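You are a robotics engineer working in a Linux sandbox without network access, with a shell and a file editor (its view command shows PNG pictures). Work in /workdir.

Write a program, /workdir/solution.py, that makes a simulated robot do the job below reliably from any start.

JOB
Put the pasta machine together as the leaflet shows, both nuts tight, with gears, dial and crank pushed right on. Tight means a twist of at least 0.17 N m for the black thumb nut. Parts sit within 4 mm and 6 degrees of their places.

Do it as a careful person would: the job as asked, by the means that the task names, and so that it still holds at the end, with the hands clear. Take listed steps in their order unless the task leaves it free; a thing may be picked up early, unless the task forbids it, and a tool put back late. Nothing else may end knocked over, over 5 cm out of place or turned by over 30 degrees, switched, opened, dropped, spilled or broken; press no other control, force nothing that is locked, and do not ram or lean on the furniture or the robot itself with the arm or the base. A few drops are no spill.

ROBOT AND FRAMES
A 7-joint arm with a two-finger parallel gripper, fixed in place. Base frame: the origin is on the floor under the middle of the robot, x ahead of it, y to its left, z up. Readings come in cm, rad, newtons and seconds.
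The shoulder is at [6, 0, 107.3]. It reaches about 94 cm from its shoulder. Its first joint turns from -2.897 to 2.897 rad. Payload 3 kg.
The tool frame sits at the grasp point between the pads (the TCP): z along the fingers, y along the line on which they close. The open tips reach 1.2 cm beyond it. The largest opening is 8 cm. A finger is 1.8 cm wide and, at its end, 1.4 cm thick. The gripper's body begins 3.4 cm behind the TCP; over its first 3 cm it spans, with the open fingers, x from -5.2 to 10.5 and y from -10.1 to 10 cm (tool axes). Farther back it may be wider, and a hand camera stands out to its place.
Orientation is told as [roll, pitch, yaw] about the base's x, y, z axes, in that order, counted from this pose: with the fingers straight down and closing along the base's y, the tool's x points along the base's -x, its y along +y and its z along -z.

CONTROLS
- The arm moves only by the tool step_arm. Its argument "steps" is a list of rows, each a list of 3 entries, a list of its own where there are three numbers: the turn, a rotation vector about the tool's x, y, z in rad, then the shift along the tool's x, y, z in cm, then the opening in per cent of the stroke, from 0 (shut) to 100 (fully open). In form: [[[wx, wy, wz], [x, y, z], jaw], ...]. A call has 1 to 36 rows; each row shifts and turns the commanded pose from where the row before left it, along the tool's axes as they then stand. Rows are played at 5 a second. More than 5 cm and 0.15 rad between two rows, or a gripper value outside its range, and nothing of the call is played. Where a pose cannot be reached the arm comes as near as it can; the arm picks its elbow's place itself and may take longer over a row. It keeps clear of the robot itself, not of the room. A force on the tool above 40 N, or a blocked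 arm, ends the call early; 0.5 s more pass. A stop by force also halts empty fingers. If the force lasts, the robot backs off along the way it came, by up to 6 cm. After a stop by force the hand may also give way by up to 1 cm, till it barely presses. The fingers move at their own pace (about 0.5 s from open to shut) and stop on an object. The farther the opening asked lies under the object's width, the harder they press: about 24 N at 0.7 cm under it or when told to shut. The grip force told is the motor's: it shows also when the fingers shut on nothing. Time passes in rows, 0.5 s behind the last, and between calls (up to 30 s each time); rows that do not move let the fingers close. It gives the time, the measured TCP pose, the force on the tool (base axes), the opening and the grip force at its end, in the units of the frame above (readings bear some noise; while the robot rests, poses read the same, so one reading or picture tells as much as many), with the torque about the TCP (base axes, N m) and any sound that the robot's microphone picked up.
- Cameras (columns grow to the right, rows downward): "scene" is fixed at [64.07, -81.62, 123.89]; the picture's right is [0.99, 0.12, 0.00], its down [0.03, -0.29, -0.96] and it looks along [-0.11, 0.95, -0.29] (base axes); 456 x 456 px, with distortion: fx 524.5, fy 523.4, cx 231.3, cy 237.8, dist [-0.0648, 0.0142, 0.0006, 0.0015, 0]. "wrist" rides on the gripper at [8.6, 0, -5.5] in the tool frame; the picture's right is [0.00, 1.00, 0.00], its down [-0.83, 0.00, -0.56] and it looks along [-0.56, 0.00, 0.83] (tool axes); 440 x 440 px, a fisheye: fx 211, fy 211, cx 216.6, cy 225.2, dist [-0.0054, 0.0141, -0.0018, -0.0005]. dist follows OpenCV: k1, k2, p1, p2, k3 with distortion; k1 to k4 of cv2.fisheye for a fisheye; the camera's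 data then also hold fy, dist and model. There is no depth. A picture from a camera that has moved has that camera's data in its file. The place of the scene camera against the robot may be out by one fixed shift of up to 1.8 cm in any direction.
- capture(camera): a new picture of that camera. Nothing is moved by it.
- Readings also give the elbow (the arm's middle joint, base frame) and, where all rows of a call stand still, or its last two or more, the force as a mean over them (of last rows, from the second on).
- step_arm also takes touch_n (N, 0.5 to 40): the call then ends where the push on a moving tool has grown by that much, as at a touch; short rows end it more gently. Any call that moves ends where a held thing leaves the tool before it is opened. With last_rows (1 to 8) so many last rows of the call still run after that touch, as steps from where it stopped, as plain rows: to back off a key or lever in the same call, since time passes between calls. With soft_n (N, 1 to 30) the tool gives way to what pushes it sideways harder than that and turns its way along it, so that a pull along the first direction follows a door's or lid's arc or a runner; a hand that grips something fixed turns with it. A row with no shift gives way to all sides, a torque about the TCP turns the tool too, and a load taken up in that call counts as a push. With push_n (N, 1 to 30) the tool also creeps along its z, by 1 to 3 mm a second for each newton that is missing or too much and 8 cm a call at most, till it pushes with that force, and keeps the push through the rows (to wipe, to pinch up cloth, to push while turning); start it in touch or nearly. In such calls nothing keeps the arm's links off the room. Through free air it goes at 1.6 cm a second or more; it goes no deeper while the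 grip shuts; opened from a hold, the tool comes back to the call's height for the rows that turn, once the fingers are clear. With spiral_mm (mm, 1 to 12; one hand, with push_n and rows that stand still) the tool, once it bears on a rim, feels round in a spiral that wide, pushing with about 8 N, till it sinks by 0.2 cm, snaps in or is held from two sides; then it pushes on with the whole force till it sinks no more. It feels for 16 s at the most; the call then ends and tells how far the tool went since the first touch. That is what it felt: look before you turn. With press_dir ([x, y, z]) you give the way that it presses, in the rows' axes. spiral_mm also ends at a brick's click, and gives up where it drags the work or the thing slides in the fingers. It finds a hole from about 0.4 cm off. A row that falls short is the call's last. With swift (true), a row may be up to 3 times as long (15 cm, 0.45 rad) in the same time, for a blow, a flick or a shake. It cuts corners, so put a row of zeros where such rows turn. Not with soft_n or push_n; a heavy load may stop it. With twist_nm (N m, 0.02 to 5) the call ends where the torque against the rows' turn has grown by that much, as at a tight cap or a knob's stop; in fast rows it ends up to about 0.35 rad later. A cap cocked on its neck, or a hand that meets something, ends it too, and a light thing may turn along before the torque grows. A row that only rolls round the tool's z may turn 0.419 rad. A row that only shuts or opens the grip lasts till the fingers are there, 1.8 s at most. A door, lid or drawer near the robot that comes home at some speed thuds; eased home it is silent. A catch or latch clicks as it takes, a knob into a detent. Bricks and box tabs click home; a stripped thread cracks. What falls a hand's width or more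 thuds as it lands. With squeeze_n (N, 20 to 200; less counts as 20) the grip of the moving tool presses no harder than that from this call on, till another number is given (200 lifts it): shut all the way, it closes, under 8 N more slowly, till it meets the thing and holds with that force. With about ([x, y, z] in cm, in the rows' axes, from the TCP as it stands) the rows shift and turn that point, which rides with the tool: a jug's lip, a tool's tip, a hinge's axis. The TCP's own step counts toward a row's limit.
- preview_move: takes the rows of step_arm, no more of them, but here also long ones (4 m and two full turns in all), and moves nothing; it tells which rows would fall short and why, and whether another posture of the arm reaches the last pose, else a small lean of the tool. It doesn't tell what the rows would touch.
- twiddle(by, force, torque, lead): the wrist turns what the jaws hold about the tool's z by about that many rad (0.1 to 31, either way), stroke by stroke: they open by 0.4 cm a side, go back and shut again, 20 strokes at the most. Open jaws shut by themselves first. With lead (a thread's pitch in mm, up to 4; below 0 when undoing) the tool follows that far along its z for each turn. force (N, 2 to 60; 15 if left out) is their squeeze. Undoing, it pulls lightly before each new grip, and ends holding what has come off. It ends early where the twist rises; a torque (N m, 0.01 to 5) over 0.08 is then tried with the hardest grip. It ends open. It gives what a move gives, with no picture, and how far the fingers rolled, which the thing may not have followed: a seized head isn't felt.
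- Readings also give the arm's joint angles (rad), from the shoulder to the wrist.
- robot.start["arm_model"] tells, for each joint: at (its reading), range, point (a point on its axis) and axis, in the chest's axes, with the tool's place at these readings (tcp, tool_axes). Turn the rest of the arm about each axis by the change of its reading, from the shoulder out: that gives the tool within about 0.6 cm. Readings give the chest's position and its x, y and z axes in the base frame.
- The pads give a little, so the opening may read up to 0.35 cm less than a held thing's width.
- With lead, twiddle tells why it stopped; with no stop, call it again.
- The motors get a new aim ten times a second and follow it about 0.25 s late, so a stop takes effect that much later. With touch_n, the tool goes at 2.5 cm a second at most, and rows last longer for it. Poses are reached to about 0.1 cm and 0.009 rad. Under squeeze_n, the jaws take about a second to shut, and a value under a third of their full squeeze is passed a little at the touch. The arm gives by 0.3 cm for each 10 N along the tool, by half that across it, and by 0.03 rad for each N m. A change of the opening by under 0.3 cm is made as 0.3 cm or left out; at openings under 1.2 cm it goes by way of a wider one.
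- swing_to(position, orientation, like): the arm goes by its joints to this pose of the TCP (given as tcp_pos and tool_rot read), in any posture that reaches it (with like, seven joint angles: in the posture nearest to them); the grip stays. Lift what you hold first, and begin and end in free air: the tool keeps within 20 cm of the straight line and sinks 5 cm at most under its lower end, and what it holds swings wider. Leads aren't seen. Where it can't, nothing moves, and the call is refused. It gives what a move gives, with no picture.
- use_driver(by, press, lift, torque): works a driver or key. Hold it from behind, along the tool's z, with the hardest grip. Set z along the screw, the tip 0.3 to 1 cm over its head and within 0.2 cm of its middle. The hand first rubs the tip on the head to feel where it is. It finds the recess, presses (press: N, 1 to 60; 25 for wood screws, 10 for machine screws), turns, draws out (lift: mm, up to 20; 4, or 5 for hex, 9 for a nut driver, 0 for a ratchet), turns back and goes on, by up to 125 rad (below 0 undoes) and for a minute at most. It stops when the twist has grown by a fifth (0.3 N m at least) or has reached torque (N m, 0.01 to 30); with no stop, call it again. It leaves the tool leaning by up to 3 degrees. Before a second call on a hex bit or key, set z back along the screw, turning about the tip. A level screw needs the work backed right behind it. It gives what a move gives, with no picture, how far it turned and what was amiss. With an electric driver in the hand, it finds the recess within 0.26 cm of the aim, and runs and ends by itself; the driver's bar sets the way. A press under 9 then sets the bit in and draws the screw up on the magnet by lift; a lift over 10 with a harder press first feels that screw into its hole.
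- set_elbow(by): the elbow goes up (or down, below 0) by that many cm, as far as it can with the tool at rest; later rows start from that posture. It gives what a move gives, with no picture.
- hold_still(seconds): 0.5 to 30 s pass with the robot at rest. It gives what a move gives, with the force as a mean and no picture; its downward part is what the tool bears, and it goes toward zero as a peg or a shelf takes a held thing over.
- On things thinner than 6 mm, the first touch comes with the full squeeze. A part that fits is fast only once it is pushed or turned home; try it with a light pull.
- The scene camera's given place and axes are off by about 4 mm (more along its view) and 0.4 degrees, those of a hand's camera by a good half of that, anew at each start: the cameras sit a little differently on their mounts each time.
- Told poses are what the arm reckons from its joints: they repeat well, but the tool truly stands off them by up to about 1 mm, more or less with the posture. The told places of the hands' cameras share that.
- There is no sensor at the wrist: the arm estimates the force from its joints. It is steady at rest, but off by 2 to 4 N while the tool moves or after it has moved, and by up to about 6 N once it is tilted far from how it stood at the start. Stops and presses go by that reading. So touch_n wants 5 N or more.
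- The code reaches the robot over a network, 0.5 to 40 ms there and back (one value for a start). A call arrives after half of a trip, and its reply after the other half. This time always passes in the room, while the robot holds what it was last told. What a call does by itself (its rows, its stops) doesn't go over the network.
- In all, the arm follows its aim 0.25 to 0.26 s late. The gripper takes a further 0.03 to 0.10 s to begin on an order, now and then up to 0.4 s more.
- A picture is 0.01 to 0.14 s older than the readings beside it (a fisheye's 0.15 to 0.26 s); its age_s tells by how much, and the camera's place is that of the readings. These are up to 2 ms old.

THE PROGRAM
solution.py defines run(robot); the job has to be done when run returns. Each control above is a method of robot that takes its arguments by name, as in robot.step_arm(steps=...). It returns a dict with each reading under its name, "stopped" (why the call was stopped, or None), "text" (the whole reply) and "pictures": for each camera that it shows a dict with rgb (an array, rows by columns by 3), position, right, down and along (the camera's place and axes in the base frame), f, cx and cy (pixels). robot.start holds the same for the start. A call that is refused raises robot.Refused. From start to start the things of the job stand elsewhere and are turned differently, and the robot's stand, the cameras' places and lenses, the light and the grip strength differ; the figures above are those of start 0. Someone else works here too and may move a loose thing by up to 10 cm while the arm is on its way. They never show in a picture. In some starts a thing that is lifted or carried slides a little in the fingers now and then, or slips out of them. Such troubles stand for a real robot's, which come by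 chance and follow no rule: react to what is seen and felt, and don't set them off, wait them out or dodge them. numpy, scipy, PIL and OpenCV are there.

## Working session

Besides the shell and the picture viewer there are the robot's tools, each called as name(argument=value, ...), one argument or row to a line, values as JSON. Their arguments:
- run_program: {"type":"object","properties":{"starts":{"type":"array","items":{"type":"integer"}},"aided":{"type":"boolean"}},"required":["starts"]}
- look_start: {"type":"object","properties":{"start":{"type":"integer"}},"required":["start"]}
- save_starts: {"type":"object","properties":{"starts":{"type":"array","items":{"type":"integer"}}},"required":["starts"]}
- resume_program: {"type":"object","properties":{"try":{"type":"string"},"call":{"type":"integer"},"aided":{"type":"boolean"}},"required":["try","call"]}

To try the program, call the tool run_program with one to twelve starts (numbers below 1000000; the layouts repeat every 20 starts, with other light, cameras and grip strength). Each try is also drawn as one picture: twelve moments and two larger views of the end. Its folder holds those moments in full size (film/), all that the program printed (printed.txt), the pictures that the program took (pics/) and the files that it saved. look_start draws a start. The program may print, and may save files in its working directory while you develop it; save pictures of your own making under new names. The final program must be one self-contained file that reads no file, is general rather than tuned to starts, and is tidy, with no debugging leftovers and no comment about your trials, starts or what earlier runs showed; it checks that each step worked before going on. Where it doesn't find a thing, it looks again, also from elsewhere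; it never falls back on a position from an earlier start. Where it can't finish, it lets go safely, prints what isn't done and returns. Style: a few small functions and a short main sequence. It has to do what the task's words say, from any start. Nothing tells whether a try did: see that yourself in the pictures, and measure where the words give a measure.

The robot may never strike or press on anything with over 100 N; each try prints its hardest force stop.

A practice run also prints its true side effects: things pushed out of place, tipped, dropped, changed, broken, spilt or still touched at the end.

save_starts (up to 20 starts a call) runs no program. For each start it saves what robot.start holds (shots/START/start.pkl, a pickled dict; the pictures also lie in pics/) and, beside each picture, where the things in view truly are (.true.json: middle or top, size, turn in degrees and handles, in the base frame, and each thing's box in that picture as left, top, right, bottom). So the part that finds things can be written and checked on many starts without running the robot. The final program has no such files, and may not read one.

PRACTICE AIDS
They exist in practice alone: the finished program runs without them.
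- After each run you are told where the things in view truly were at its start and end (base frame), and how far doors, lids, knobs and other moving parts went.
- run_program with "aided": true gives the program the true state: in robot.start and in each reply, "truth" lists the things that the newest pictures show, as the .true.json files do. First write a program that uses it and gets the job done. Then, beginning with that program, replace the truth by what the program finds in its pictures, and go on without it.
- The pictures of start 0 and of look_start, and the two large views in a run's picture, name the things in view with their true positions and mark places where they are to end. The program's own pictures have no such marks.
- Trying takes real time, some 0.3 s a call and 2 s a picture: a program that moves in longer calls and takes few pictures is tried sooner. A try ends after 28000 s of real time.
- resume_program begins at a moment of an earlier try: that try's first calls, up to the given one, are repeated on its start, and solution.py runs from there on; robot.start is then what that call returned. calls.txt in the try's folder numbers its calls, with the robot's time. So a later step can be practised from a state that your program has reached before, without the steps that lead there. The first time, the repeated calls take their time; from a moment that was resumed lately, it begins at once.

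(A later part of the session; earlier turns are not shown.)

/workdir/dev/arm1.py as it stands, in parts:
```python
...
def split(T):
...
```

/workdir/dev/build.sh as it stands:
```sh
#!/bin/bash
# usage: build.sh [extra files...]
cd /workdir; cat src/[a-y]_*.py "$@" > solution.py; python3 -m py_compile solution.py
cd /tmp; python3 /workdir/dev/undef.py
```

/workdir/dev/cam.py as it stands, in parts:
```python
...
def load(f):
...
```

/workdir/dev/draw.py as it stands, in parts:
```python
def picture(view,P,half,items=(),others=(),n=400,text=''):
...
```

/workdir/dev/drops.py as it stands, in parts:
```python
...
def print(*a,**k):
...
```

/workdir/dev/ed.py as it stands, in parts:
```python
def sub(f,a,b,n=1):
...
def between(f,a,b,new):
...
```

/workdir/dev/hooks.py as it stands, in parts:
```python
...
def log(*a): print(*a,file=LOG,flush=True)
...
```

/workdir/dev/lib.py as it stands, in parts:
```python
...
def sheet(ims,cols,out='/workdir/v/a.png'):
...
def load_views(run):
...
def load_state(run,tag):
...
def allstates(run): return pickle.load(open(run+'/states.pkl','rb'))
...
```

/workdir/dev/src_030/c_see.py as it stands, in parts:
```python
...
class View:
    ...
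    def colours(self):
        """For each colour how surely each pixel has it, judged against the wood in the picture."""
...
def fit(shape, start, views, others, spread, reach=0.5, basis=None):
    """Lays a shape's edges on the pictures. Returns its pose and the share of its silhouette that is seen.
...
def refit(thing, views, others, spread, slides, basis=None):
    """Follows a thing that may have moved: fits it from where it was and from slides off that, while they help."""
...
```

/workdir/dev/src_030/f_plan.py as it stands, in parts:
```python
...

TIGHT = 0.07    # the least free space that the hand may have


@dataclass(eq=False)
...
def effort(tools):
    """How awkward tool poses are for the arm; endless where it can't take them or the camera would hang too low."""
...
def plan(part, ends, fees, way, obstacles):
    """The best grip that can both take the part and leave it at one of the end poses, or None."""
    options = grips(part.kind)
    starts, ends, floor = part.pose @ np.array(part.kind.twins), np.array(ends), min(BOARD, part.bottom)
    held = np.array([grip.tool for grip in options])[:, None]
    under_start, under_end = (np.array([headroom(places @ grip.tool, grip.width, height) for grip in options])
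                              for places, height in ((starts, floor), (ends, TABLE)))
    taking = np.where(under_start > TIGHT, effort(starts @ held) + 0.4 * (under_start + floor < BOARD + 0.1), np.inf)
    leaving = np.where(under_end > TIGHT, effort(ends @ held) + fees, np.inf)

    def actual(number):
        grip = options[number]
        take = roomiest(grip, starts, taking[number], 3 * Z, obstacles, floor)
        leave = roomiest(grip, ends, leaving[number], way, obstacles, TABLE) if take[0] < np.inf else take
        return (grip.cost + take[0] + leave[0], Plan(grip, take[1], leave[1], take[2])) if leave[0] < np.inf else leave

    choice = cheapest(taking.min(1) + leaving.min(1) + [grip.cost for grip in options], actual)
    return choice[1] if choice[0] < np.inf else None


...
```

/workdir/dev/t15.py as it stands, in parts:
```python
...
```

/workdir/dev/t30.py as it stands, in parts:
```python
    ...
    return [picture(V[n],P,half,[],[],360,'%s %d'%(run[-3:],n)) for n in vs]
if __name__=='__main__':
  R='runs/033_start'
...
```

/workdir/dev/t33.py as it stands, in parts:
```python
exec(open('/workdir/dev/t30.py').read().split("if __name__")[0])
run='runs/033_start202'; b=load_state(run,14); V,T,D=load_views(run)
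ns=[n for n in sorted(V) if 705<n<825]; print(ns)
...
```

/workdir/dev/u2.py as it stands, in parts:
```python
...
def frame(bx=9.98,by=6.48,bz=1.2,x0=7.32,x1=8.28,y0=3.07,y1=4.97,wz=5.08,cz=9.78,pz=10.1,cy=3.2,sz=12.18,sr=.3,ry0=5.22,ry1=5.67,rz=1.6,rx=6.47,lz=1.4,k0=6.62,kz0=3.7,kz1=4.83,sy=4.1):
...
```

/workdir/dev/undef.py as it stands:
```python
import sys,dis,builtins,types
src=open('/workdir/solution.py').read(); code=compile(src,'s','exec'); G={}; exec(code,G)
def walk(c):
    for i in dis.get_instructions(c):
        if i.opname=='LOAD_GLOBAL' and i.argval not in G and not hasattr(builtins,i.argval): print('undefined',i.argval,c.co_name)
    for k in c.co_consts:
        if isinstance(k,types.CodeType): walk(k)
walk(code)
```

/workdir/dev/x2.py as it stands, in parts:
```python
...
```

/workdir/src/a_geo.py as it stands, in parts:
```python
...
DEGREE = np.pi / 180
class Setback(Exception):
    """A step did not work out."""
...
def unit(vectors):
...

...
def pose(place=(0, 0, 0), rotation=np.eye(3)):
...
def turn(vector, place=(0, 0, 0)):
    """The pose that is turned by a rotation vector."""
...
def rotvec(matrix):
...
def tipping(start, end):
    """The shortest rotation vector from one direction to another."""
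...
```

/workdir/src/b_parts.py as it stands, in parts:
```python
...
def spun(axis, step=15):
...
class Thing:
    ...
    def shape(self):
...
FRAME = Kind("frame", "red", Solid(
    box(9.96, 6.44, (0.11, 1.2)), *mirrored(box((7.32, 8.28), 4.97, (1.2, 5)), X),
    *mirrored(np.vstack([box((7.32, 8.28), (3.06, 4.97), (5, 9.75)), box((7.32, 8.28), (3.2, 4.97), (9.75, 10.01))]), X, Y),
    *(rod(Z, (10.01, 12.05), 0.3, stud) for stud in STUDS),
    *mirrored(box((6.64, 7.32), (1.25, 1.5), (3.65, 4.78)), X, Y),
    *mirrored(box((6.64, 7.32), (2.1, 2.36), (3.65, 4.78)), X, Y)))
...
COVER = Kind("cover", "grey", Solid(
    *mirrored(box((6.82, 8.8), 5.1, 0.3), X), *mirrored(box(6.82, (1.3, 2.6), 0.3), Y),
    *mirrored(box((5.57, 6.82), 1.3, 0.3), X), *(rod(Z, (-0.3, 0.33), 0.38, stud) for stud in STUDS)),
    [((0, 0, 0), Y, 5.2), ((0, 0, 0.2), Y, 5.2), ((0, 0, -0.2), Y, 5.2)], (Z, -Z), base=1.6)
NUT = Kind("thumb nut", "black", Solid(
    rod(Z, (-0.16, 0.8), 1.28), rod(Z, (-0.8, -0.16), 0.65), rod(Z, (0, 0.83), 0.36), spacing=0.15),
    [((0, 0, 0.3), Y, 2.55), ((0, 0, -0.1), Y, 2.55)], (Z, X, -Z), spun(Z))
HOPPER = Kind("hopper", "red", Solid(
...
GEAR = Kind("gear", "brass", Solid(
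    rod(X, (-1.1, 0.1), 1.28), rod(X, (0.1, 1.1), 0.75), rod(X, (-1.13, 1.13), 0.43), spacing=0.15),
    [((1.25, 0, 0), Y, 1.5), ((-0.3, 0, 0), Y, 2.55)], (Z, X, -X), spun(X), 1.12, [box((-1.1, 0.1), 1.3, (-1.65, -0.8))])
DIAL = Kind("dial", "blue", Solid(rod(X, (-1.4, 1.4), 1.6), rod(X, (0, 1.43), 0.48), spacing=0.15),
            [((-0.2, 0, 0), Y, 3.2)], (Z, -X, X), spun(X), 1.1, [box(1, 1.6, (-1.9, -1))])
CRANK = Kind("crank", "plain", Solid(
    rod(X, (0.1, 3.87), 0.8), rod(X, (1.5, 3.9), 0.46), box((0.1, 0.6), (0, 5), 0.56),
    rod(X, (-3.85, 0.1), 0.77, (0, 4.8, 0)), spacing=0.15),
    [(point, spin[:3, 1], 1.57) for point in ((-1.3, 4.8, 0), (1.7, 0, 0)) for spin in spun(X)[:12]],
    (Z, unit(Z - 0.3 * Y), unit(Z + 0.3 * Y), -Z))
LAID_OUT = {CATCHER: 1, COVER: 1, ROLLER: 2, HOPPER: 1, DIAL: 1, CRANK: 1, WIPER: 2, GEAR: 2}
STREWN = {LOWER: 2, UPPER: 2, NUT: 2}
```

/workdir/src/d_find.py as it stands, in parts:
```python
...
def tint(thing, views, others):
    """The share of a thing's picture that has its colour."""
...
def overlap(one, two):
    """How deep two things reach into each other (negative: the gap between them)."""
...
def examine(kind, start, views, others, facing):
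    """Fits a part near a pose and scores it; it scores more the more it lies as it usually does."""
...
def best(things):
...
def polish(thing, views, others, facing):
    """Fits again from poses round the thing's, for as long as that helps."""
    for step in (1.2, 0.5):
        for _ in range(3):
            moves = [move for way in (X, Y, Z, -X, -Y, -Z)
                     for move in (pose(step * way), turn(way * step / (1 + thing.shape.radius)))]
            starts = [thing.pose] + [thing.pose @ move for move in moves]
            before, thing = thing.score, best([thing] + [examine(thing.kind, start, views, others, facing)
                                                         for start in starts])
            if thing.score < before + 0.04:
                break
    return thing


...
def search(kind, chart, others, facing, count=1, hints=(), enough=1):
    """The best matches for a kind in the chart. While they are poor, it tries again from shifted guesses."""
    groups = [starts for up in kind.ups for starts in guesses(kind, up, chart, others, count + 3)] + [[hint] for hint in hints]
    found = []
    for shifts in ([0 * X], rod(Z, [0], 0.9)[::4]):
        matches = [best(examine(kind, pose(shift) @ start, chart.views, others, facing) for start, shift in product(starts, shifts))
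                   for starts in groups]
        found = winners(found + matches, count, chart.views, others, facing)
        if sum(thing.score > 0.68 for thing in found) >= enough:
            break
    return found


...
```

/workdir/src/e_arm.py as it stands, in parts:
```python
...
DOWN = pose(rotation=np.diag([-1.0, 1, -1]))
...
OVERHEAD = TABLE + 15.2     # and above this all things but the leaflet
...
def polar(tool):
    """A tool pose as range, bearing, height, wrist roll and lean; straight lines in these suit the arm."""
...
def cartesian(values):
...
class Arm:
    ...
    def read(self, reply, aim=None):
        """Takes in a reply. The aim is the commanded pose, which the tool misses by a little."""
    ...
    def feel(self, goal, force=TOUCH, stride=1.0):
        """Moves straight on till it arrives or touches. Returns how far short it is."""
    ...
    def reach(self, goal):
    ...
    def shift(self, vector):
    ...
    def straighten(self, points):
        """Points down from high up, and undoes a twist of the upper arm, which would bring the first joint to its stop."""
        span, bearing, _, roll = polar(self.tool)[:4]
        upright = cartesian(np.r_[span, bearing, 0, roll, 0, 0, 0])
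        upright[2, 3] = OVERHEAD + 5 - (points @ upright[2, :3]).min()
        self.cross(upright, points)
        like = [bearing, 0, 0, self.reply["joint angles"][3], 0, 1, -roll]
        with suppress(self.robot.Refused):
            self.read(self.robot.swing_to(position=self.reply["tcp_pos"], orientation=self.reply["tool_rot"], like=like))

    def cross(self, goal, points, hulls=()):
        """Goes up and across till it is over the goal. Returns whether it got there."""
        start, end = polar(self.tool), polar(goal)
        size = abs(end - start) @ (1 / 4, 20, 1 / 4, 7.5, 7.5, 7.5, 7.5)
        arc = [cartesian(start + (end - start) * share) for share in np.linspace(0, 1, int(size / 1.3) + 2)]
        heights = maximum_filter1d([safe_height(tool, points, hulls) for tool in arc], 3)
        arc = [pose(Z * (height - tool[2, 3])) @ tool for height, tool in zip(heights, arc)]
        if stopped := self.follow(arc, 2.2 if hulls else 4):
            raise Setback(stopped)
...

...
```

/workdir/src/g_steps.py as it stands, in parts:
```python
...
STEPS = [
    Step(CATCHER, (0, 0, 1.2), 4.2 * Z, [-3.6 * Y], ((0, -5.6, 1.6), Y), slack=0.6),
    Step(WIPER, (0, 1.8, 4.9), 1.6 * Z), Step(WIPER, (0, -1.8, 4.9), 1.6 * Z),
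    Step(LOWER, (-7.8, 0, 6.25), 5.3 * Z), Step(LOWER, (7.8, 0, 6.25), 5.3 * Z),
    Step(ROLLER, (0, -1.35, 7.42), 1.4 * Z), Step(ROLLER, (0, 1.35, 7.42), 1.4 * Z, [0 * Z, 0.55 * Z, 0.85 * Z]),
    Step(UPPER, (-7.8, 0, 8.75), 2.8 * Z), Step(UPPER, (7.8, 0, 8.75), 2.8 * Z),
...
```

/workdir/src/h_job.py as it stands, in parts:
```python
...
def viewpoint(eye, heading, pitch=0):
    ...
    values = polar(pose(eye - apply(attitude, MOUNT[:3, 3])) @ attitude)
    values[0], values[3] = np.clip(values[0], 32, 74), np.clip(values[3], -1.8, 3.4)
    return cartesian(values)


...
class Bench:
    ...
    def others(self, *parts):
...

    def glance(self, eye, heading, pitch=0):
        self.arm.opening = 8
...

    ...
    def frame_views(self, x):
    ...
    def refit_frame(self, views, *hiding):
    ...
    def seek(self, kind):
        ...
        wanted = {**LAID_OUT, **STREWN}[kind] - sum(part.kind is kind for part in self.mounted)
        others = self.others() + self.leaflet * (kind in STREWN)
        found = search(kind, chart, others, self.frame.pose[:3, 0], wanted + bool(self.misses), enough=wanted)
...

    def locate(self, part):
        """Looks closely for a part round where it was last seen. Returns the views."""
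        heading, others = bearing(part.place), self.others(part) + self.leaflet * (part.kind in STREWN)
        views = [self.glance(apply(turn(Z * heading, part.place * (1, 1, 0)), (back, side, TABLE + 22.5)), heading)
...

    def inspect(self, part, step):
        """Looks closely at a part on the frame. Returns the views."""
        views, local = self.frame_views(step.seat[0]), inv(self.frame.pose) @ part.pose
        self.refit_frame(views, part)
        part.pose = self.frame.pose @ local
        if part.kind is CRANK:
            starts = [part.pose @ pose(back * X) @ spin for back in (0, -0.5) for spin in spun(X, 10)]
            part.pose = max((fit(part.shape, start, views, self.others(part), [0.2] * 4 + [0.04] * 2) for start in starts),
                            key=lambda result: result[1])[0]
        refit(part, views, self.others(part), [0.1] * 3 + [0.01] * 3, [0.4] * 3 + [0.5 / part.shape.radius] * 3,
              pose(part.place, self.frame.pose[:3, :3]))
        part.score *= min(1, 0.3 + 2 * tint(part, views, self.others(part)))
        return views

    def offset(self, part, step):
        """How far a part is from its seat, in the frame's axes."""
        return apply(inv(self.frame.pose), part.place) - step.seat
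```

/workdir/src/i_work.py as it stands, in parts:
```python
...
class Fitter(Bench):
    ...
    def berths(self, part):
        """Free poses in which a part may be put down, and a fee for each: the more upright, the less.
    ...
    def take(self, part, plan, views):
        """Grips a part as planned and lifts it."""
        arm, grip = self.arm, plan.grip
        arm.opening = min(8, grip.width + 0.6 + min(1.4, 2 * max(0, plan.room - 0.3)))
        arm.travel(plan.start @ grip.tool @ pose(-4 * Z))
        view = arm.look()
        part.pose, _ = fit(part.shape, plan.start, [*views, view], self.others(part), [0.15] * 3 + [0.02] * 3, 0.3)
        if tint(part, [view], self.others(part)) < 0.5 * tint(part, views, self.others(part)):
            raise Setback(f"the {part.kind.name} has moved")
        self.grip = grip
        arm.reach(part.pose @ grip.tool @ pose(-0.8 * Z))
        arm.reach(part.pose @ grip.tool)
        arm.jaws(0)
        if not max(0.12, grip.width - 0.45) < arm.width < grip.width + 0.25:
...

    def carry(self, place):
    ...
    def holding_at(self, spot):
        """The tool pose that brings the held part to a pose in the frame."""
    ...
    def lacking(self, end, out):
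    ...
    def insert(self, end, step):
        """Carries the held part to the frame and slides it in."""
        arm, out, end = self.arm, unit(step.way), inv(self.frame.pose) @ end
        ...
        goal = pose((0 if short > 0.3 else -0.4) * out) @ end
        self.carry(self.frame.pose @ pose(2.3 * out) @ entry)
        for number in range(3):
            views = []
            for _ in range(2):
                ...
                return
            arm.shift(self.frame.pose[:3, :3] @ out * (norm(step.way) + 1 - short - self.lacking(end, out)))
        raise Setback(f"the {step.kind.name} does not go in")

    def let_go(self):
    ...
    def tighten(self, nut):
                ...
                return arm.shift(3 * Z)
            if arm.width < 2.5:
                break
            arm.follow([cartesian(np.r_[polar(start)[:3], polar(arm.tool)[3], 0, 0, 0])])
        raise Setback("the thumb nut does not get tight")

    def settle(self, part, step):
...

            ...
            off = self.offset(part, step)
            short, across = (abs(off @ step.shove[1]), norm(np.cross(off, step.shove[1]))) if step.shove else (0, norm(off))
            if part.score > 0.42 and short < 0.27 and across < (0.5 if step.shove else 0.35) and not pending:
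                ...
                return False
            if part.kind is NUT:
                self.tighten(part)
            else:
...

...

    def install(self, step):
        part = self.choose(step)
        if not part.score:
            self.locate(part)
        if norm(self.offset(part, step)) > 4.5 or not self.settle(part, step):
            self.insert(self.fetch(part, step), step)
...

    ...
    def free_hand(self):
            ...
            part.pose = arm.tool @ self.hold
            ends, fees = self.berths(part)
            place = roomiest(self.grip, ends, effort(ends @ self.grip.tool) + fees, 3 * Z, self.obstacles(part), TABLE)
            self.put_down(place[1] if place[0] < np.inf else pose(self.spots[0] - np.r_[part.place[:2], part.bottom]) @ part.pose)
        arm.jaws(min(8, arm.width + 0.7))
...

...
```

View /workdir/v/a.png

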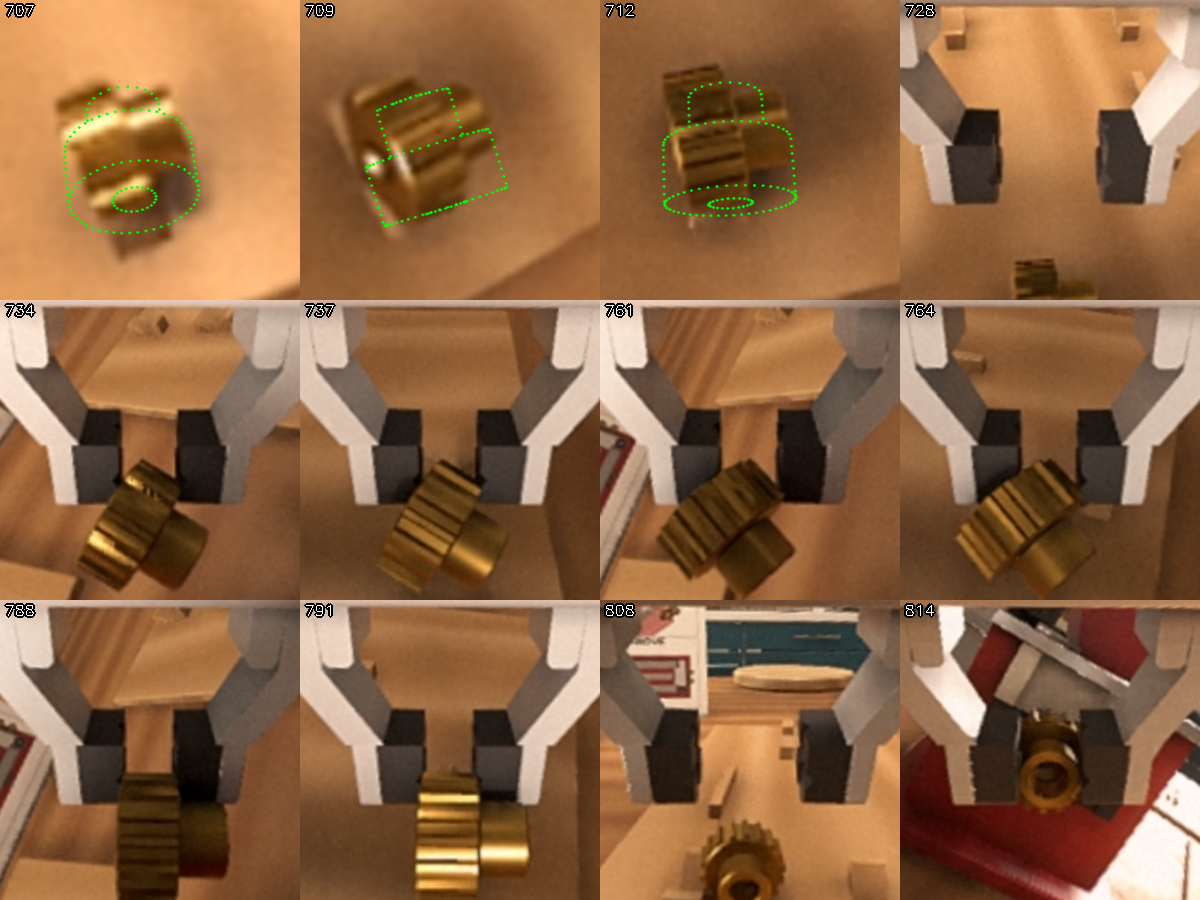

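```bash
cd /workdir; cat > dev/t34.py <<'E'
exec(open('/workdir/dev/t30.py').read().split("if __name__")[0])
run='runs/033_start202'; b=load_state(run,14); V,T,D=load_views(run)
part=[p for p in b.loose if p.kind is GEAR][0]; print(np.degrees(rotvec(b.frame.pose)))
views=[V[707],V[709]]; ims=[]; res=[]
for h in range(0,360,30):
    t=polish(examine(GEAR,turn(Z*h*DEGREE,(54,5.3,76.9)),views,b.others(part),b.frame.pose[:3,0]),views,b.others(part),b.frame.pose[:3,0]) if 0 else examine(GEAR,turn(Z*h*DEGREE,(54,5.3,76.9)),views,b.others(part),b.frame.pose[:3,0])
    print(h,t.place,np.degrees(rotvec(t.pose)).round(),'%.2f tint %.2f'%(t.score,tint(t,views,[])),'raw %.2f'%fit(GEAR.shape,t.pose,views,[],[.01]*6,.3)[1]); res.append(t)
for t in sorted(res,key=lambda t:-t.score)[:3]:
    for n in (707,709): ims.append(picture(V[n],part.place,3,[(GEAR.shape,t.pose)],[],300,'%.2f'%t.score))
import copy
for n in (707,709):
    v=copy.copy(V[n]); v.rgb=np.repeat(V[n].colours['brass'][...,None]*255,3,2); ims.append(picture(v,part.place,3,[],[],300,'brass'))
sheet(ims,4)
E
python3 dev/t34.py; grep -n 'survey' runs/033_start202/log.txt | cut -c1-400; python3 - <<'E'
import json,glob
for f in glob.glob('/workdir/shots/2/pics/*true.json')[:1]:
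    print([ (t['name'],t['centre'],t.get('yaw')) for t in json.load(open(f)) if 'gear' in t['name'] or 'frame' in t['name']])
E
```

```text
[  0.     0.   -21.84]
0 [53.95   5.383 76.901] [0. 0. 2.] 0.56 tint 0.66 raw 0.44
30 [54.043  5.341 76.878] [-0. -0. 33.] 0.54 tint 0.66 raw 0.44
60 [53.929  5.32  76.908] [-0.  0. 58.] 0.55 tint 0.62 raw 0.45
90 [53.904  5.293 76.909] [-0.  0. 90.] 0.42 tint 0.63 raw 0.37
120 [53.78   5.301 76.9  ] [  0.  -0. 120.] 0.50 tint 0.73 raw 0.48
150 [53.917  5.344 76.897] [ -0.   0. 147.] 0.44 tint 0.70 raw 0.44
180 [53.94   5.427 76.9  ] [  -0.   -0. -175.] 0.44 tint 0.72 raw 0.42
210 [53.916  5.345 76.894] [   0.    0. -150.] 0.47 tint 0.72 raw 0.47
240 [53.989  5.295 76.891] [   0.   -0. -121.] 0.41 tint 0.63 raw 0.36
270 [53.917  5.237 76.898] [  0.   0. -90.] 0.59 tint 0.63 raw 0.53
300 [54.159  5.52  76.908] [  0.   0. -57.] 0.92 tint 0.69 raw 0.81
330 [53.939  5.261 76.9  ] [ -0.  -0. -35.] 0.56 tint 0.67 raw 0.45
19: survey [('flour', 0.98), ('cover', 0.85), ('rolle', 0.88), ('rolle', 0.81), ('hoppe', 0.73), ('dial', 0.88), ('crank', 0.83), ('wiper', 0.96), ('wiper', 0.93), ('gear', 0.86), ('gear', 0.68), ('lower', 0.93), ('lower', 0.85), ('upper', 0.88), ('upper', 0.74), ('thumb', 0.95), ('thumb', 0.94)] 1Traceback (most recent call last):
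  File "<stdin>", line 3, in <module>
TypeError: string indices must be integers, not 'str'
```

View /workdir/v/a.png

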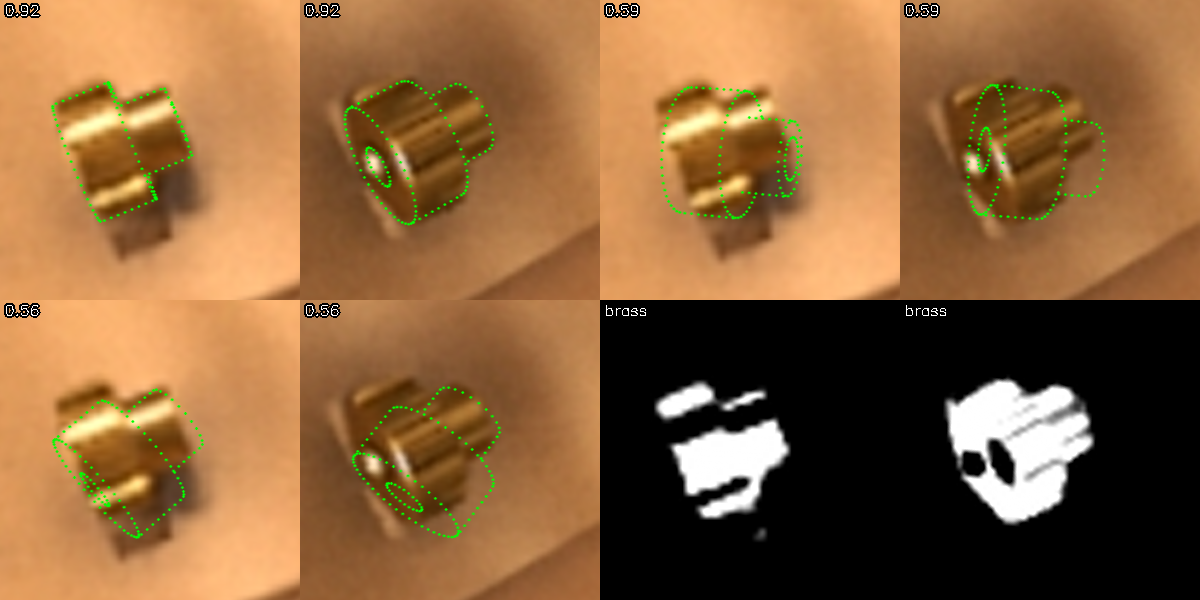

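```bash
cd /workdir; grep -h 'track' runs/03[0-3]*/log.txt | python3 -c "
import sys,re,collections,numpy as np
D=collections.defaultdict(list)
for l in sys.stdin:
    k=l.split('[')[0][7:].strip(); a,b=map(float,l.split('sc')[-1].split()); D[k].append((a,b))
for k,v in D.items(): v=np.array(v); print(k,len(v),'part',np.percentile(v[:,0],[0,10,50]).round(2),'frame',np.percentile(v[:,1],[0,10,50]).round(2))
"; grep -h 'INSPECT' runs/03[0-3]*/log.txt | python3 -c "
import sys,re,collections,numpy as np
D=collections.defaultdict(list)
for l in sys.stdin:
    k=l.split(' off')[0][9:].strip(); a,b=map(float,l.split(' sc ')[1].split()[:2]); D[k].append((a,b))
for k,v in D.items(): v=np.array(v); print(k,len(v),'part',np.percentile(v[:,0],[0,10,50]).round(2),'frame',np.percentile(v[:,1],[0,10,50]).round(2))
"
cat > dev/t35.py <<'E'
exec(open('/workdir/dev/t30.py').read().split("if __name__")[0])
import re
ims=[]
for r in ('202','217'):
    run='runs/033_start'+r; b=load_state(run,9); V,T,D=load_views(run); L=open(run+'/log.txt').read().split('\n')
    for i,l in enumerate(L):
        if 'frame is not where' in l:
            n=int(L[i-1].split()[0])+1; print(r,n,L[i-1][:80]); ims.append(picture(V[n],b.frame.place+6*Z,13,[(FRAME.shape,b.frame.pose)],b.mounted,440,str(n)))
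sheet(ims,3)
E
python3 dev/t35.py
```

```text
flour catcher 22 part [0.42 0.54 0.68] frame [0.6  0.66 0.75]
wiper 62 part [0.36 0.46 0.63] frame [0.7  0.78 0.86]
lower bearing 26 part [0.6  0.66 0.8 ] frame [0.59 0.61 0.78]
roller 24 part [0.42 0.54 0.66] frame [0.72 0.74 0.82]
upper bearing 18 part [0.68 0.71 0.78] frame [0.55 0.6  0.78]
cover 8 part [0.66 0.68 0.79] frame [0.41 0.45 0.56]
thumb nut 14 part [0.5  0.54 0.68] frame [0.52 0.58 0.66]
hopper 8 part [0.46 0.52 0.58] frame [0.75 0.81 0.87]
gear 16 part [0.41 0.46 0.52] frame [0.5  0.57 0.65]
dial 5 part [0.72 0.74 0.78] frame [0.56 0.63 0.82]
crank 6 part [0.69 0.7  0.78] frame [0.67 0.74 0.89]
flour catcher 24 part [0.49 0.61 0.68] frame [0.68 0.77 0.86]
wiper 37 part [0.38 0.48 0.67] frame [0.72 0.76 0.86]
lower bearing 13 part [0.58 0.75 0.83] frame [0.6  0.65 0.81]
roller 14 part [0.47 0.55 0.68] frame [0.7  0.75 0.83]
upper bearing 9 part [0.82 0.85 0.91] frame [0.68 0.75 0.8 ]
cover 4 part [0.76 0.77 0.84] frame [0.73 0.73 0.76]
thumb nut 12 part [0.71 0.72 0.76] frame [0.64 0.67 0.8 ]
hopper 4 part [0.56 0.57 0.62] frame [0.79 0.79 0.83]
gear 13 part [0.45 0.52 0.59] frame [0.59 0.6  0.78]
dial 2 part [0.66 0.68 0.74] frame [0.75 0.76 0.8 ]
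crank 4 part [0.73 0.74 0.8 ] frame [0.69 0.71 0.78]
202 390    389 t886 31  [37.01 32.38 90.88] F [ 1.3 -2.1 -2.3] w 5.18 27.1  q [ 1.52 -0.
202 418    417 t958 31  [36.94 32.4  90.8 ] F [ 0.3 -1.9 -1.1] w 5.18 27.0  q [ 0.26 -0.
217 420    419 t1059 22  [36.13 40.75 90.84] F [ 1.  -0.1 -1.1] w 5.17 35.8  q [ 0.6   0
```

View /workdir/v/a.png

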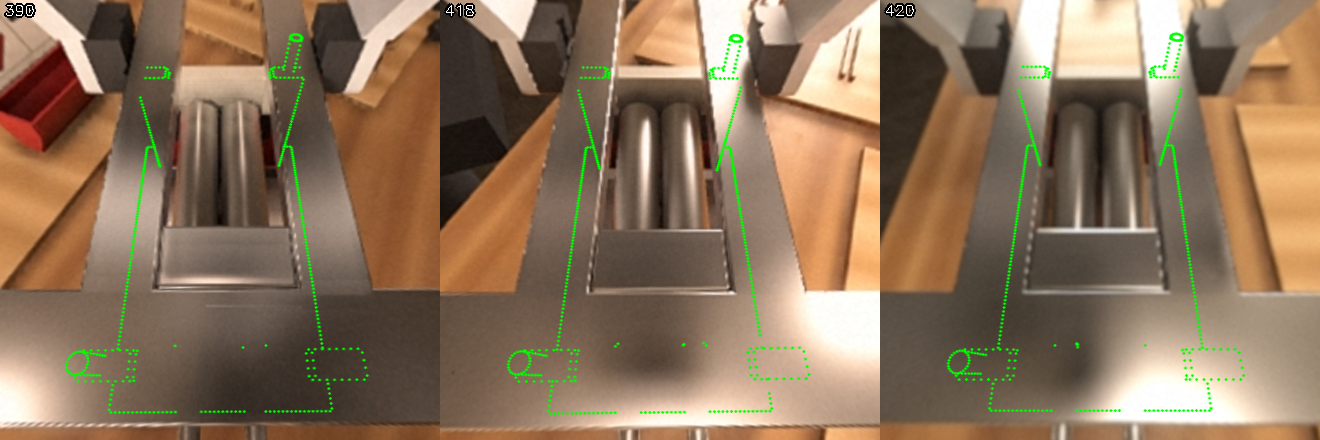

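```bash
cd /workdir; cp -r src dev/src_033; cat > dev/t36.py <<'E'
exec(open('/workdir/dev/lib.py').read())
for run in sorted(glob.glob('runs/0[23]*')):
    try: S=allstates(run); b=load_state(run,min(S))
    except Exception: continue
    if min(S)==0 and b.leaflet: print(run[5:],'%.1f %s'%max((overlap(p,b.leaflet[0]),p.kind.name[:5]) for p in b.loose),end='; ')
E
python3 dev/t36.py
cat > /tmp/e1.py <<'E'
exec(open('/workdir/dev/ed.py').read())
sub('h_job','np.clip(values[0], 32, 74)','np.clip(values[0], 32 + 21 * max(0, -values[5]), 74)')
E
cat dev/ed.py; cat dev/t21.py
```

```text
020_start22 -2.1 crank; 023_start25 -2.7 crank; 023_start30 -1.5 gear; 023_start41 -1.3 dial; 023_start56 1.3 upper; 026_start26 0.5 flour; 026_start28 -2.9 upper; 026_start31 -1.0 upper; 026_start39 -1.4 gear; 026_start45 -2.8 crank; 026_start61 -2.8 flour; 029_start26 -1.0 flour; 029_start28 -2.6 upper; 029_start30 -1.5 gear; 029_start31 -1.3 upper; 029_start33 -2.9 flour; 029_start61 -1.7 dial; 031_start200 -1.8 crank; 031_start201 -2.9 flour; 031_start206 -1.0 flour; 031_start207 -2.7 thumb; 031_start212 -1.4 gear; 031_start216 -1.6 dial; 032_start200 -1.8 crank; 032_start201 -2.8 flour; 032_start207 -2.8 thumb; 032_start216 -1.7 dial; 033_start202 -2.2 crank; 033_start203 -1.8 dial; 033_start204 -1.9 flour; 033_start205 -2.6 crank; 033_start209 -1.5 gear; 033_start217 -2.9 thumb; 033_start218 -1.6 flour; def sub(f,a,b,n=1):
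    f='/workdir/src/'+f if '/' not in f else f
    s=open(f).read(); assert a in s,(f,a); open(f,'w').write(s.replace(a,b,n))
def between(f,a,b,new):
    f='/workdir/src/'+f if '/' not in f else f
    s=open(f).read(); i=s.index(a); j=s.index(b,i) if b else len(s); open(f,'w').write(s[:i]+new+s[j:])
exec(open('/workdir/dev/t15.py').read().split("if __name__")[0])
import warnings,json; warnings.simplefilter('ignore')
def layout(n):
    T={}
    for f in glob.glob('/workdir/shots/%d/pics/*.true.json'%n):
        d=json.load(open(f)); d=d if isinstance(d,list) else d.get('things',d)
        for t in d: T[(t['name'],tuple(np.round(t['centre'])))]=t
    things=[]
    for t in T.values():
        k=KINDS[t['name']]; yaw=t['yaw']+{ROLLER:90,GEAR:180,DIAL:180,CRANK:90}.get(k,0)
        P=turn(Z*yaw*DEGREE,t['centre'])@pose({FRAME:(0,0,-6.1),CATCHER:(0,.3,-1.3),CRANK:(0,-2.4,0)}.get(k,(0,0,0)))
        if k in (LOWER,UPPER) and t['tilt']>45: P=resting(k,X,yaw*DEGREE,np.r_[t['centre'][:2],TABLE])
        things.append(Thing(k,P))
    b=Fitter.__new__(Fitter); b.frame=[t for t in things if t.kind is FRAME][0]; b.loose=[t for t in things if t is not b.frame]
    if b.frame.pose[:3,1]@(b.frame.place-SHOULDER)<0: b.frame.pose=b.frame.pose@turn(Z*np.pi)
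    b.mounted,b.leaflet,b.homes,b.misses,b.tours=[],[],[],[],1
    b.stands=[Thing(Kind(p.kind.name+" stand","",Solid(*p.kind.fixture)),p.pose) for p in b.loose if p.kind.fixture]
    b.spots=[apply(b.frame.pose,(x,y,0))*(1,1,0)+TABLE*Z for x,y in ((0,-14),(-8,-15),(8,-15),(-17,-5),(17,-5))]
    return b
if __name__=='__main__':
  for n in map(int,sys.argv[1:]):
    b=layout(n); out=[]
    for i,step in enumerate(STEPS):
        if step.kind is NUT: b.mounted.append(Thing(NUT,b.frame.pose@pose(step.seat))); continue
        p=b.choose(step); rng=norm((p.place-SHOULDER)[:2]); P0=p.pose; c=chain(b,p,step)
        if '|' in c or 'SEAT' not in c or rng>77: out.append('%d(r%.0f):%s;'%(i,rng,c))
        r=b.plan_seat(p,step); b.homes.append(Thing(p.kind,P0))
        p.pose=r.end if r else b.frame.pose@pose(step.seat)
        if step.shove:
            t=pusher(apply(b.frame.pose,np.add(step.seat,step.shove[0])),b.frame.pose[:3,:3]@step.shove[1],step.gap,[t for t in b.obstacles(p) if t.kind is not p.kind])
            if t is None: out.append('%d:NOPUSH'%i)
        p.pose[:3,3]=apply(b.frame.pose,step.seat); b.loose.remove(p); b.mounted.append(p)
    print(n,*out,flush=True)
```

```bash
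cd /workdir; cat > /tmp/e1.py <<'E'
exec(open('/workdir/dev/ed.py').read())
# views near the robot
sub('h_job.py','np.clip(values[0], 32, 74)','np.clip(values[0], 32 + 21 * max(0, -values[5]), 74)')
between('e_arm.py','        span, bearing, _, roll = polar','    def cross(','''        span, bearing, _, roll = polar(self.tool)[:4]
        upright = cartesian(np.r_[np.clip(span, 42, 70), bearing, 0, roll, 0, 0, 0])
        upright[2, 3] = OVERHEAD + 5 - (points @ upright[2, :3]).min()
        self.cross(upright, points)
        angles = Rotation.from_matrix((upright @ DOWN)[:3, :3]).as_euler("xyz")
        if self.tool[2, 3] > OVERHEAD + 3:
            with suppress(self.robot.Refused):
                self.read(self.robot.swing_to(position=upright[:3, 3].tolist(), orientation=angles.tolist(),
                                              like=[bearing, 0, 0, 2, 0, 1, -roll]))

''')
# the approach has to be within reach, too
sub('f_plan.py','''    leaving = np.where(under_end > TIGHT, effort(ends @ held) + fees, np.inf)
''','''    within_reach = effort(pose(way + LEAD * unit(way)) @ ends @ held) < np.inf
    leaving = np.where((under_end > TIGHT) & within_reach, effort(ends @ held) + fees, np.inf)
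''')
sub('f_plan.py','TIGHT = 0.07    # the least free space that the hand may have\n','''TIGHT = 0.07    # the least free space that the hand may have
LEAD = 2.3      # how far short of sliding in a part is first held for a look
''')
# headings of small parts
sub('d_find.py','''    """Fits again from poses round the thing's, for as long as that helps."""
    for step in (1.2, 0.5):
''','''    """Fits again from poses round the thing's, for as long as that helps; a small thing may face any way."""
    if thing.shape.radius < 3:
        starts = [pose(thing.place) @ spin @ pose(-thing.place) @ thing.pose for spin in spun(Z, 20)]
        thing = best([thing] + [examine(thing.kind, start, views, others, facing) for start in starts])
    for step in (1.2, 0.5):
''')
sub('d_find.py','thing.score > 0.68 for thing in found','thing.score > 0.72 for thing in found')
# the leaflet
sub('h_job.py','''    def glance(self, eye''','''    def known(self, kind, *parts):
        """The things that a part of a kind can't lie in; what is laid out on a board may come very near the leaflet."""
        return self.others(*parts) + [Thing(sheet.kind, sheet.pose @ pose(2 * Y * (kind in LAID_OUT))) for sheet in self.leaflet]

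    def glance(self, eye''')
sub('h_job.py','others = self.others() + self.leaflet * (kind in STREWN)','others = self.known(kind)')
sub('h_job.py','self.others(part) + self.leaflet * (part.kind in STREWN)','self.known(part.kind, part)')
# parts on shafts
between('h_job.py','    def inspect(','    def offset(','''    def inspect(self, part, step):
        """Looks closely at a part on the frame; on a shaft it can only slide and spin. Returns the views."""
        views, local = self.frame_views(step.seat[0]), inv(self.frame.pose) @ part.pose
        self.refit_frame(views, part)
        self.measure_seat(part, step, local, views)
        return views

    def measure_seat(self, part, step, local, views):
        others, free = self.others(part), np.ones(6)
        if step.gap:
            local = turn(tipping(local[:3, 0], X), (local[0, 3], *step.seat[1:])) @ pose(rotation=local[:3, :3])
            free = np.r_[X, X * (part.kind is CRANK)]
        part.pose = self.frame.pose @ local
        if part.kind is CRANK:
            starts = [part.pose @ pose(back * X) @ spin for back in (0, -0.5) for spin in spun(X, 10)]
            part.pose = max((fit(part.shape, start, views, others, [0.2, 0.1, 0.1, 0.2, 0.02, 0.02]) for start in starts),
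                            key=lambda result: result[1])[0]
        refit(part, views, others, [0.1] * 3 + [0.01] * 3, free * np.repeat([0.4, 0.5 / part.shape.radius], 3),
              pose(part.place, self.frame.pose[:3, :3]))
        part.score *= min(1, 0.3 + 2 * tint(part, views, others))

''')
# taking
sub('i_work.py','''        if tint(part, [view], self.others(part)) < 0.5 * tint(part, views, self.others(part)):
''','''        faded = tint(part, [view], others) < 0.5 * tint(part, views, others)
        if faded and fit(part.shape, part.pose, [view], others, [0.01] * 6, 0.2)[1] < 0.45:
''')
sub('i_work.py','arm, grip = self.arm, plan.grip\n','arm, grip, others = self.arm, plan.grip, self.others(part)\n')
sub('i_work.py','[*views, view], self.others(part), [0.15]','[*views, view], others, [0.15]')
sub('i_work.py','''        arm.reach(part.pose @ grip.tool @ pose(-0.8 * Z))
        arm.reach(part.pose @ grip.tool)
''','''        arm.feel(part.pose @ grip.tool @ pose(-1.2 * Z))
        if arm.reply["stopped"] or arm.feel(part.pose @ grip.tool, stride=0.7) > 1.2:
            raise Setback("something is in the way")
        if arm.reply["stopped"]:
            arm.shift(0.1 * Z)
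''')
between('i_work.py','        self.carry(self.frame.pose @ pose(2.3','            views = []','''        lookout = pose(LEAD * out - 8 * Y * (step.kind is COVER)) @ entry
        self.carry(self.frame.pose @ lookout)
        for number in range(3):
''')
sub('i_work.py','''(norm(step.way) + 1 - short - self.lacking(end, out)))
''','''(norm(step.way) + 1 - short - self.lacking(end, out)))
            arm.reach(self.holding_at(lookout))
''')
sub('i_work.py','''"""Carries the held part to the frame and slides it in."""''','''"""Carries the held part to the frame and slides it in. The cover hides the frame, so it is first held aside."""''')
sub('i_work.py','''            ends, fees = self.berths(part)
            place = roomiest''','''            ends, fees = self.berths(part)
            ends, fees = np.vstack([ends @ twin for twin in part.kind.twins]), np.tile(fees, len(part.kind.twins))
            place = roomiest''')
sub('b_parts.py','[((0, 0, 0.3), Y, 2.55), ((0, 0, -0.1), Y, 2.55)]','[((0, 0, 0.3), Y, 2.55), ((0, 0, -0.1), Y, 2.55), ((0, 0, 0), Z, 1.6)]')
sub('b_parts.py','[((1.25, 0, 0), Y, 1.5), ((-0.3, 0, 0), Y, 2.55)]','[((1.25, 0, 0), Y, 1.5), ((-0.3, 0, 0), Y, 2.55), ((0, 0, 0), X, 2.2)]')
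sub('b_parts.py','[((-0.2, 0, 0), Y, 3.2)]','[((-0.2, 0, 0), Y, 3.2), ((0, 0, 0), X, 2.8)]')
E
python3 /tmp/e1.py
cat > dev/t37.py <<'E'
# seat hypothesis on full and empty seats
exec(open('/workdir/dev/lib.py').read())
import collections
R=collections.defaultdict(list)
for run in sorted(glob.glob('runs/029*')+glob.glob('runs/03[0-3]*')):
    try: S=allstates(run); V,T,D=load_views(run)
    except Exception: continue
    log=open(run+'/log.txt').read(); ns=sorted(V)
    for i in range(1,17):
        if i not in S or i+1 not in S and i<16 or 'FAILED' in log.split('\nSTEP %d '%(i+1))[0]: continue
        step=STEPS[i]; out=[]
        for j,hi in ((i+1,S[i+1]['call'] if i+1 in S else 1e9),(i,S[i]['call'])):
            if j not in S: j=i
            b=load_state(run,i); b.frame.pose=S[j]['frame']
            for m,e in zip(b.mounted,S[j]['mounted']): m.pose=e[1]
            views=[V[n] for n in ns if n<=hi][-2:]; p=Thing(step.kind,pose())
            b.loose=[]; b.measure_seat(p,step,pose(step.seat),views); out.append((p.score,norm(b.offset(p,step))))
        R[i].append(out)
for i,v in R.items():
    v=np.array(v); print(i,STEPS[i].kind.name,'full',np.sort(v[:,0,0]).round(2)[:4],'off',np.sort(v[:,0,1]).round(2)[-3:],'| empty',np.sort(v[:,1,0]*(v[:,1,1]<.35)).round(2)[-4:],len(v))
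E
time python3 dev/t37.py
```

```text
1 wiper full [0.65 0.74 0.76 0.77] off [0.17 0.2  0.23] | empty [0.14 0.14 0.14 0.15] 16
2 wiper full [0.73 0.74 0.74 0.79] off [0.09 0.09 0.11] | empty [0.12 0.12 0.12 0.17] 13
3 lower bearing full [0.75 0.8  0.83 0.83] off [0.08 0.08 0.09] | empty [0.11 0.11 0.12 0.12] 13
4 lower bearing full [0.57 0.76 0.77 0.82] off [0.08 0.08 0.09] | empty [0.  0.  0.  0.1] 12
5 roller full [0.44 0.59 0.6  0.61] off [0.09 0.1  0.14] | empty [0.24 0.25 0.3  0.41] 12
6 roller full [0.6  0.61 0.63 0.65] off [0.08 0.09 0.17] | empty [0.21 0.24 0.27 0.28] 11
7 upper bearing full [0.76 0.85 0.86 0.88] off [0.07 0.09 0.13] | empty [0.19 0.19 0.22 0.29] 11
8 upper bearing full [0.86 0.87 0.87 0.88] off [0.06 0.06 0.1 ] | empty [0.19 0.25 0.28 0.29] 10
9 cover full [0.77 0.8  0.8  0.8 ] off [0.09 0.11 0.11] | empty [0. 0. 0. 0.] 10
10 thumb nut full [0.77 0.77 0.8  0.81] off [0.07 0.08 0.1 ] | empty [0.35 0.35 0.38 0.4 ] 10
11 thumb nut full [0.7  0.77 0.81 0.81] off [0.09 0.09 0.09] | empty [0.32 0.37 0.45 0.46] 8
12 hopper full [0.55 0.58 0.65 0.69] off [0.07 0.1  0.18] | empty [0.15 0.15 0.17 0.19] 8
13 gear full [0.6  0.63 0.64 0.65] off [0.13 0.15 0.21] | empty [0.05 0.07 0.08 0.09] 7
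14 gear full [0.44 0.54 0.64 0.66] off [0.13 0.14 0.23] | empty [0.1  0.13 0.15 0.17] 7
15 dial full [0.66 0.73 0.77 0.77] off [0.12 0.13 0.16] | empty [0. 0. 0. 0.] 6
16 crank full [0.65 0.72 0.73 0.85] off [0.18 0.18 0.34] | empty [0.22 0.23 0.27 0.34] 6
real	2m5.311s
user	2m2.019s
sys	0m2.870s
```

```bash
cd /workdir; cat > /tmp/e2.py <<'E'
exec(open('/workdir/dev/ed.py').read())
between('i_work.py','            short, across = (abs','            if part.kind is NUT:\n                self.tighten','''            short, across = (-off @ step.shove[1], norm(np.cross(off, step.shove[1]))) if step.shove else (0, norm(off))
            if part.score < 0.35 or across > (0.7 if step.shove else 0.35):
                return False
            if -0.45 < short < 0.27 and across < 0.5 and not pending:
                return True
''')
sub('i_work.py','''        if not part.score:
            self.locate(part)
''','''        if not part.score and not step.shove and norm(self.offset(part, step)[:2]) < 8:
            part.pose = self.frame.pose @ pose(step.seat)
        elif not part.score:
            self.locate(part)
''')
sub('i_work.py','''    def install(self, step):
''','''    def install(self, step):
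        """Carries out a step. A part that was lost over its seat is first looked for there."""
''')
sub('i_work.py','''            if arm.width < 2.5:
                break
''','''            if arm.width < 2.5:
                nut.score = 0
                break
''')
E
python3 /tmp/e2.py; sed -n 1,40p dev/t15.py; time python3 dev/t21.py 0 1 2 3 4 5 6 7 8 9 > /tmp/o1 & python3 dev/t21.py 10 11 12 13 14 15 16 17 18 19 > /tmp/o2; wait; cat /tmp/o1 /tmp/o2 | cut -c1-330
```

```text
exec(open('/workdir/dev/lib.py').read())
lean=lambda T:np.degrees(np.arccos(min(1,-T[2,2])))
def chain(b,p,step):
    out=[]; t0=time.time()
    for _ in range(4):
        if r:=b.plan_seat(p,step): out.append('SEAT w%.1f %.0f>%.0f'%(r.grip.width,lean(r.start@r.grip.tool),lean(r.end@r.grip.tool))); break
        r=b.plan_detour(p,step)
        if not r: out.append('NONE'); break
        out.append('w%.1f %.0f>%.0f t%.0f'%(r.grip.width,lean(r.start@r.grip.tool),lean(r.end@r.grip.tool),np.degrees(Thing(p.kind,r.end).tilt))); b.homes.append(Thing(p.kind,p.pose)); p.pose=r.end
    return ' | '.join(out)+' %.0fs'%(time.time()-t0)
if __name__=='__main__':
  for run,tag in (('026_start28',11),('026_start39',11),('026_start61',11),('026_start31',4)):
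    b=load_state('runs/'+run,tag); step=STEPS[tag]; p=[t for t in b.loose if t.kind is step.kind][0]; place=np.r_[p.place[:2],TABLE]; H=list(b.homes)
    for h in range(0,360,90):
        b.homes=list(H); p.pose=resting(p.kind,X,h*DEGREE+.3,place); print(run,h,chain(b,p,step),flush=True)
    b.homes=list(H); p.pose=resting(p.kind,-Z,.3,place); print(run,'upside',chain(b,p,step),flush=True)
Still running in the background as job /tmp/bash_jobs.1000/cf6a459a08a7 (pid 11125).
```

```bash
cat /tmp/o1 /tmp/o2 | cut -c1-330
```

```text
0 2(r78):SEAT w0.4 0>0 0s; 6(r78):SEAT w2.5 15>30 2s; 7(r81):SEAT w1.1 15>15 0s; 8(r63):w7.2 15>15 t0 | SEAT w1.1 0>0 5s;
1
2
3 6(r82):SEAT w2.5 15>45 1s;
4
5 6(r80):SEAT w2.5 15>45 2s; 12(r80):SEAT w4.8 15>15 0s;
6 0(r80):SEAT w0.1 0>0 0s; 2(r78):SEAT w0.4 0>0 0s; 5(r80):SEAT w2.5 15>0 0s; 6(r85):SEAT w2.5 21>33 1s; 7(r79):SEAT w1.1 15>15 0s; 12(r81):SEAT w0.3 15>15 0s;
7 0(r80):SEAT w0.8 15>15 0s; 2(r80):SEAT w0.4 0>0 0s; 5(r79):SEAT w2.5 15>0 0s; 6(r84):SEAT w2.5 15>30 1s; 12(r80):SEAT w4.8 15>15 0s;
8 2(r79):SEAT w0.4 0>0 0s; 4(r81):SEAT w1.1 15>15 0s; 6(r77):SEAT w2.5 15>45 2s;
9 2(r79):SEAT w0.4 0>0 0s;
10 4(r50):w2.5 0>0 t90 | w7.2 45>30 t15 | SEAT w1.1 15>0 4s;
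11 4(r39):w7.2 0>0 t90 | w7.2 45>30 t15 | SEAT w1.1 15>0 6s;
12
13 0(r79):SEAT w0.8 0>0 0s; 2(r81):SEAT w0.4 15>15 0s; 6(r80):SEAT w2.5 15>30 2s; 8(r87):SEAT w1.1 45>45 0s; 12(r78):SEAT w4.8 0>0 0s;
14
15 2(r77):SEAT w0.4 0>0 0s; 4(r71):w7.2 45>30 t15 | SEAT w1.1 15>0 1s; 8(r81):SEAT w1.1 15>15 1s;
16
17 2(r77):SEAT w0.4 0>0 0s;
18 6(r78):SEAT w2.5 15>45 2s;
19
```

```bash
cd /workdir; dev/build.sh dev/draw.py dev/hooks.py dev/x2.py
```

```text
undefined RESUME run
undefined RESUME run
```

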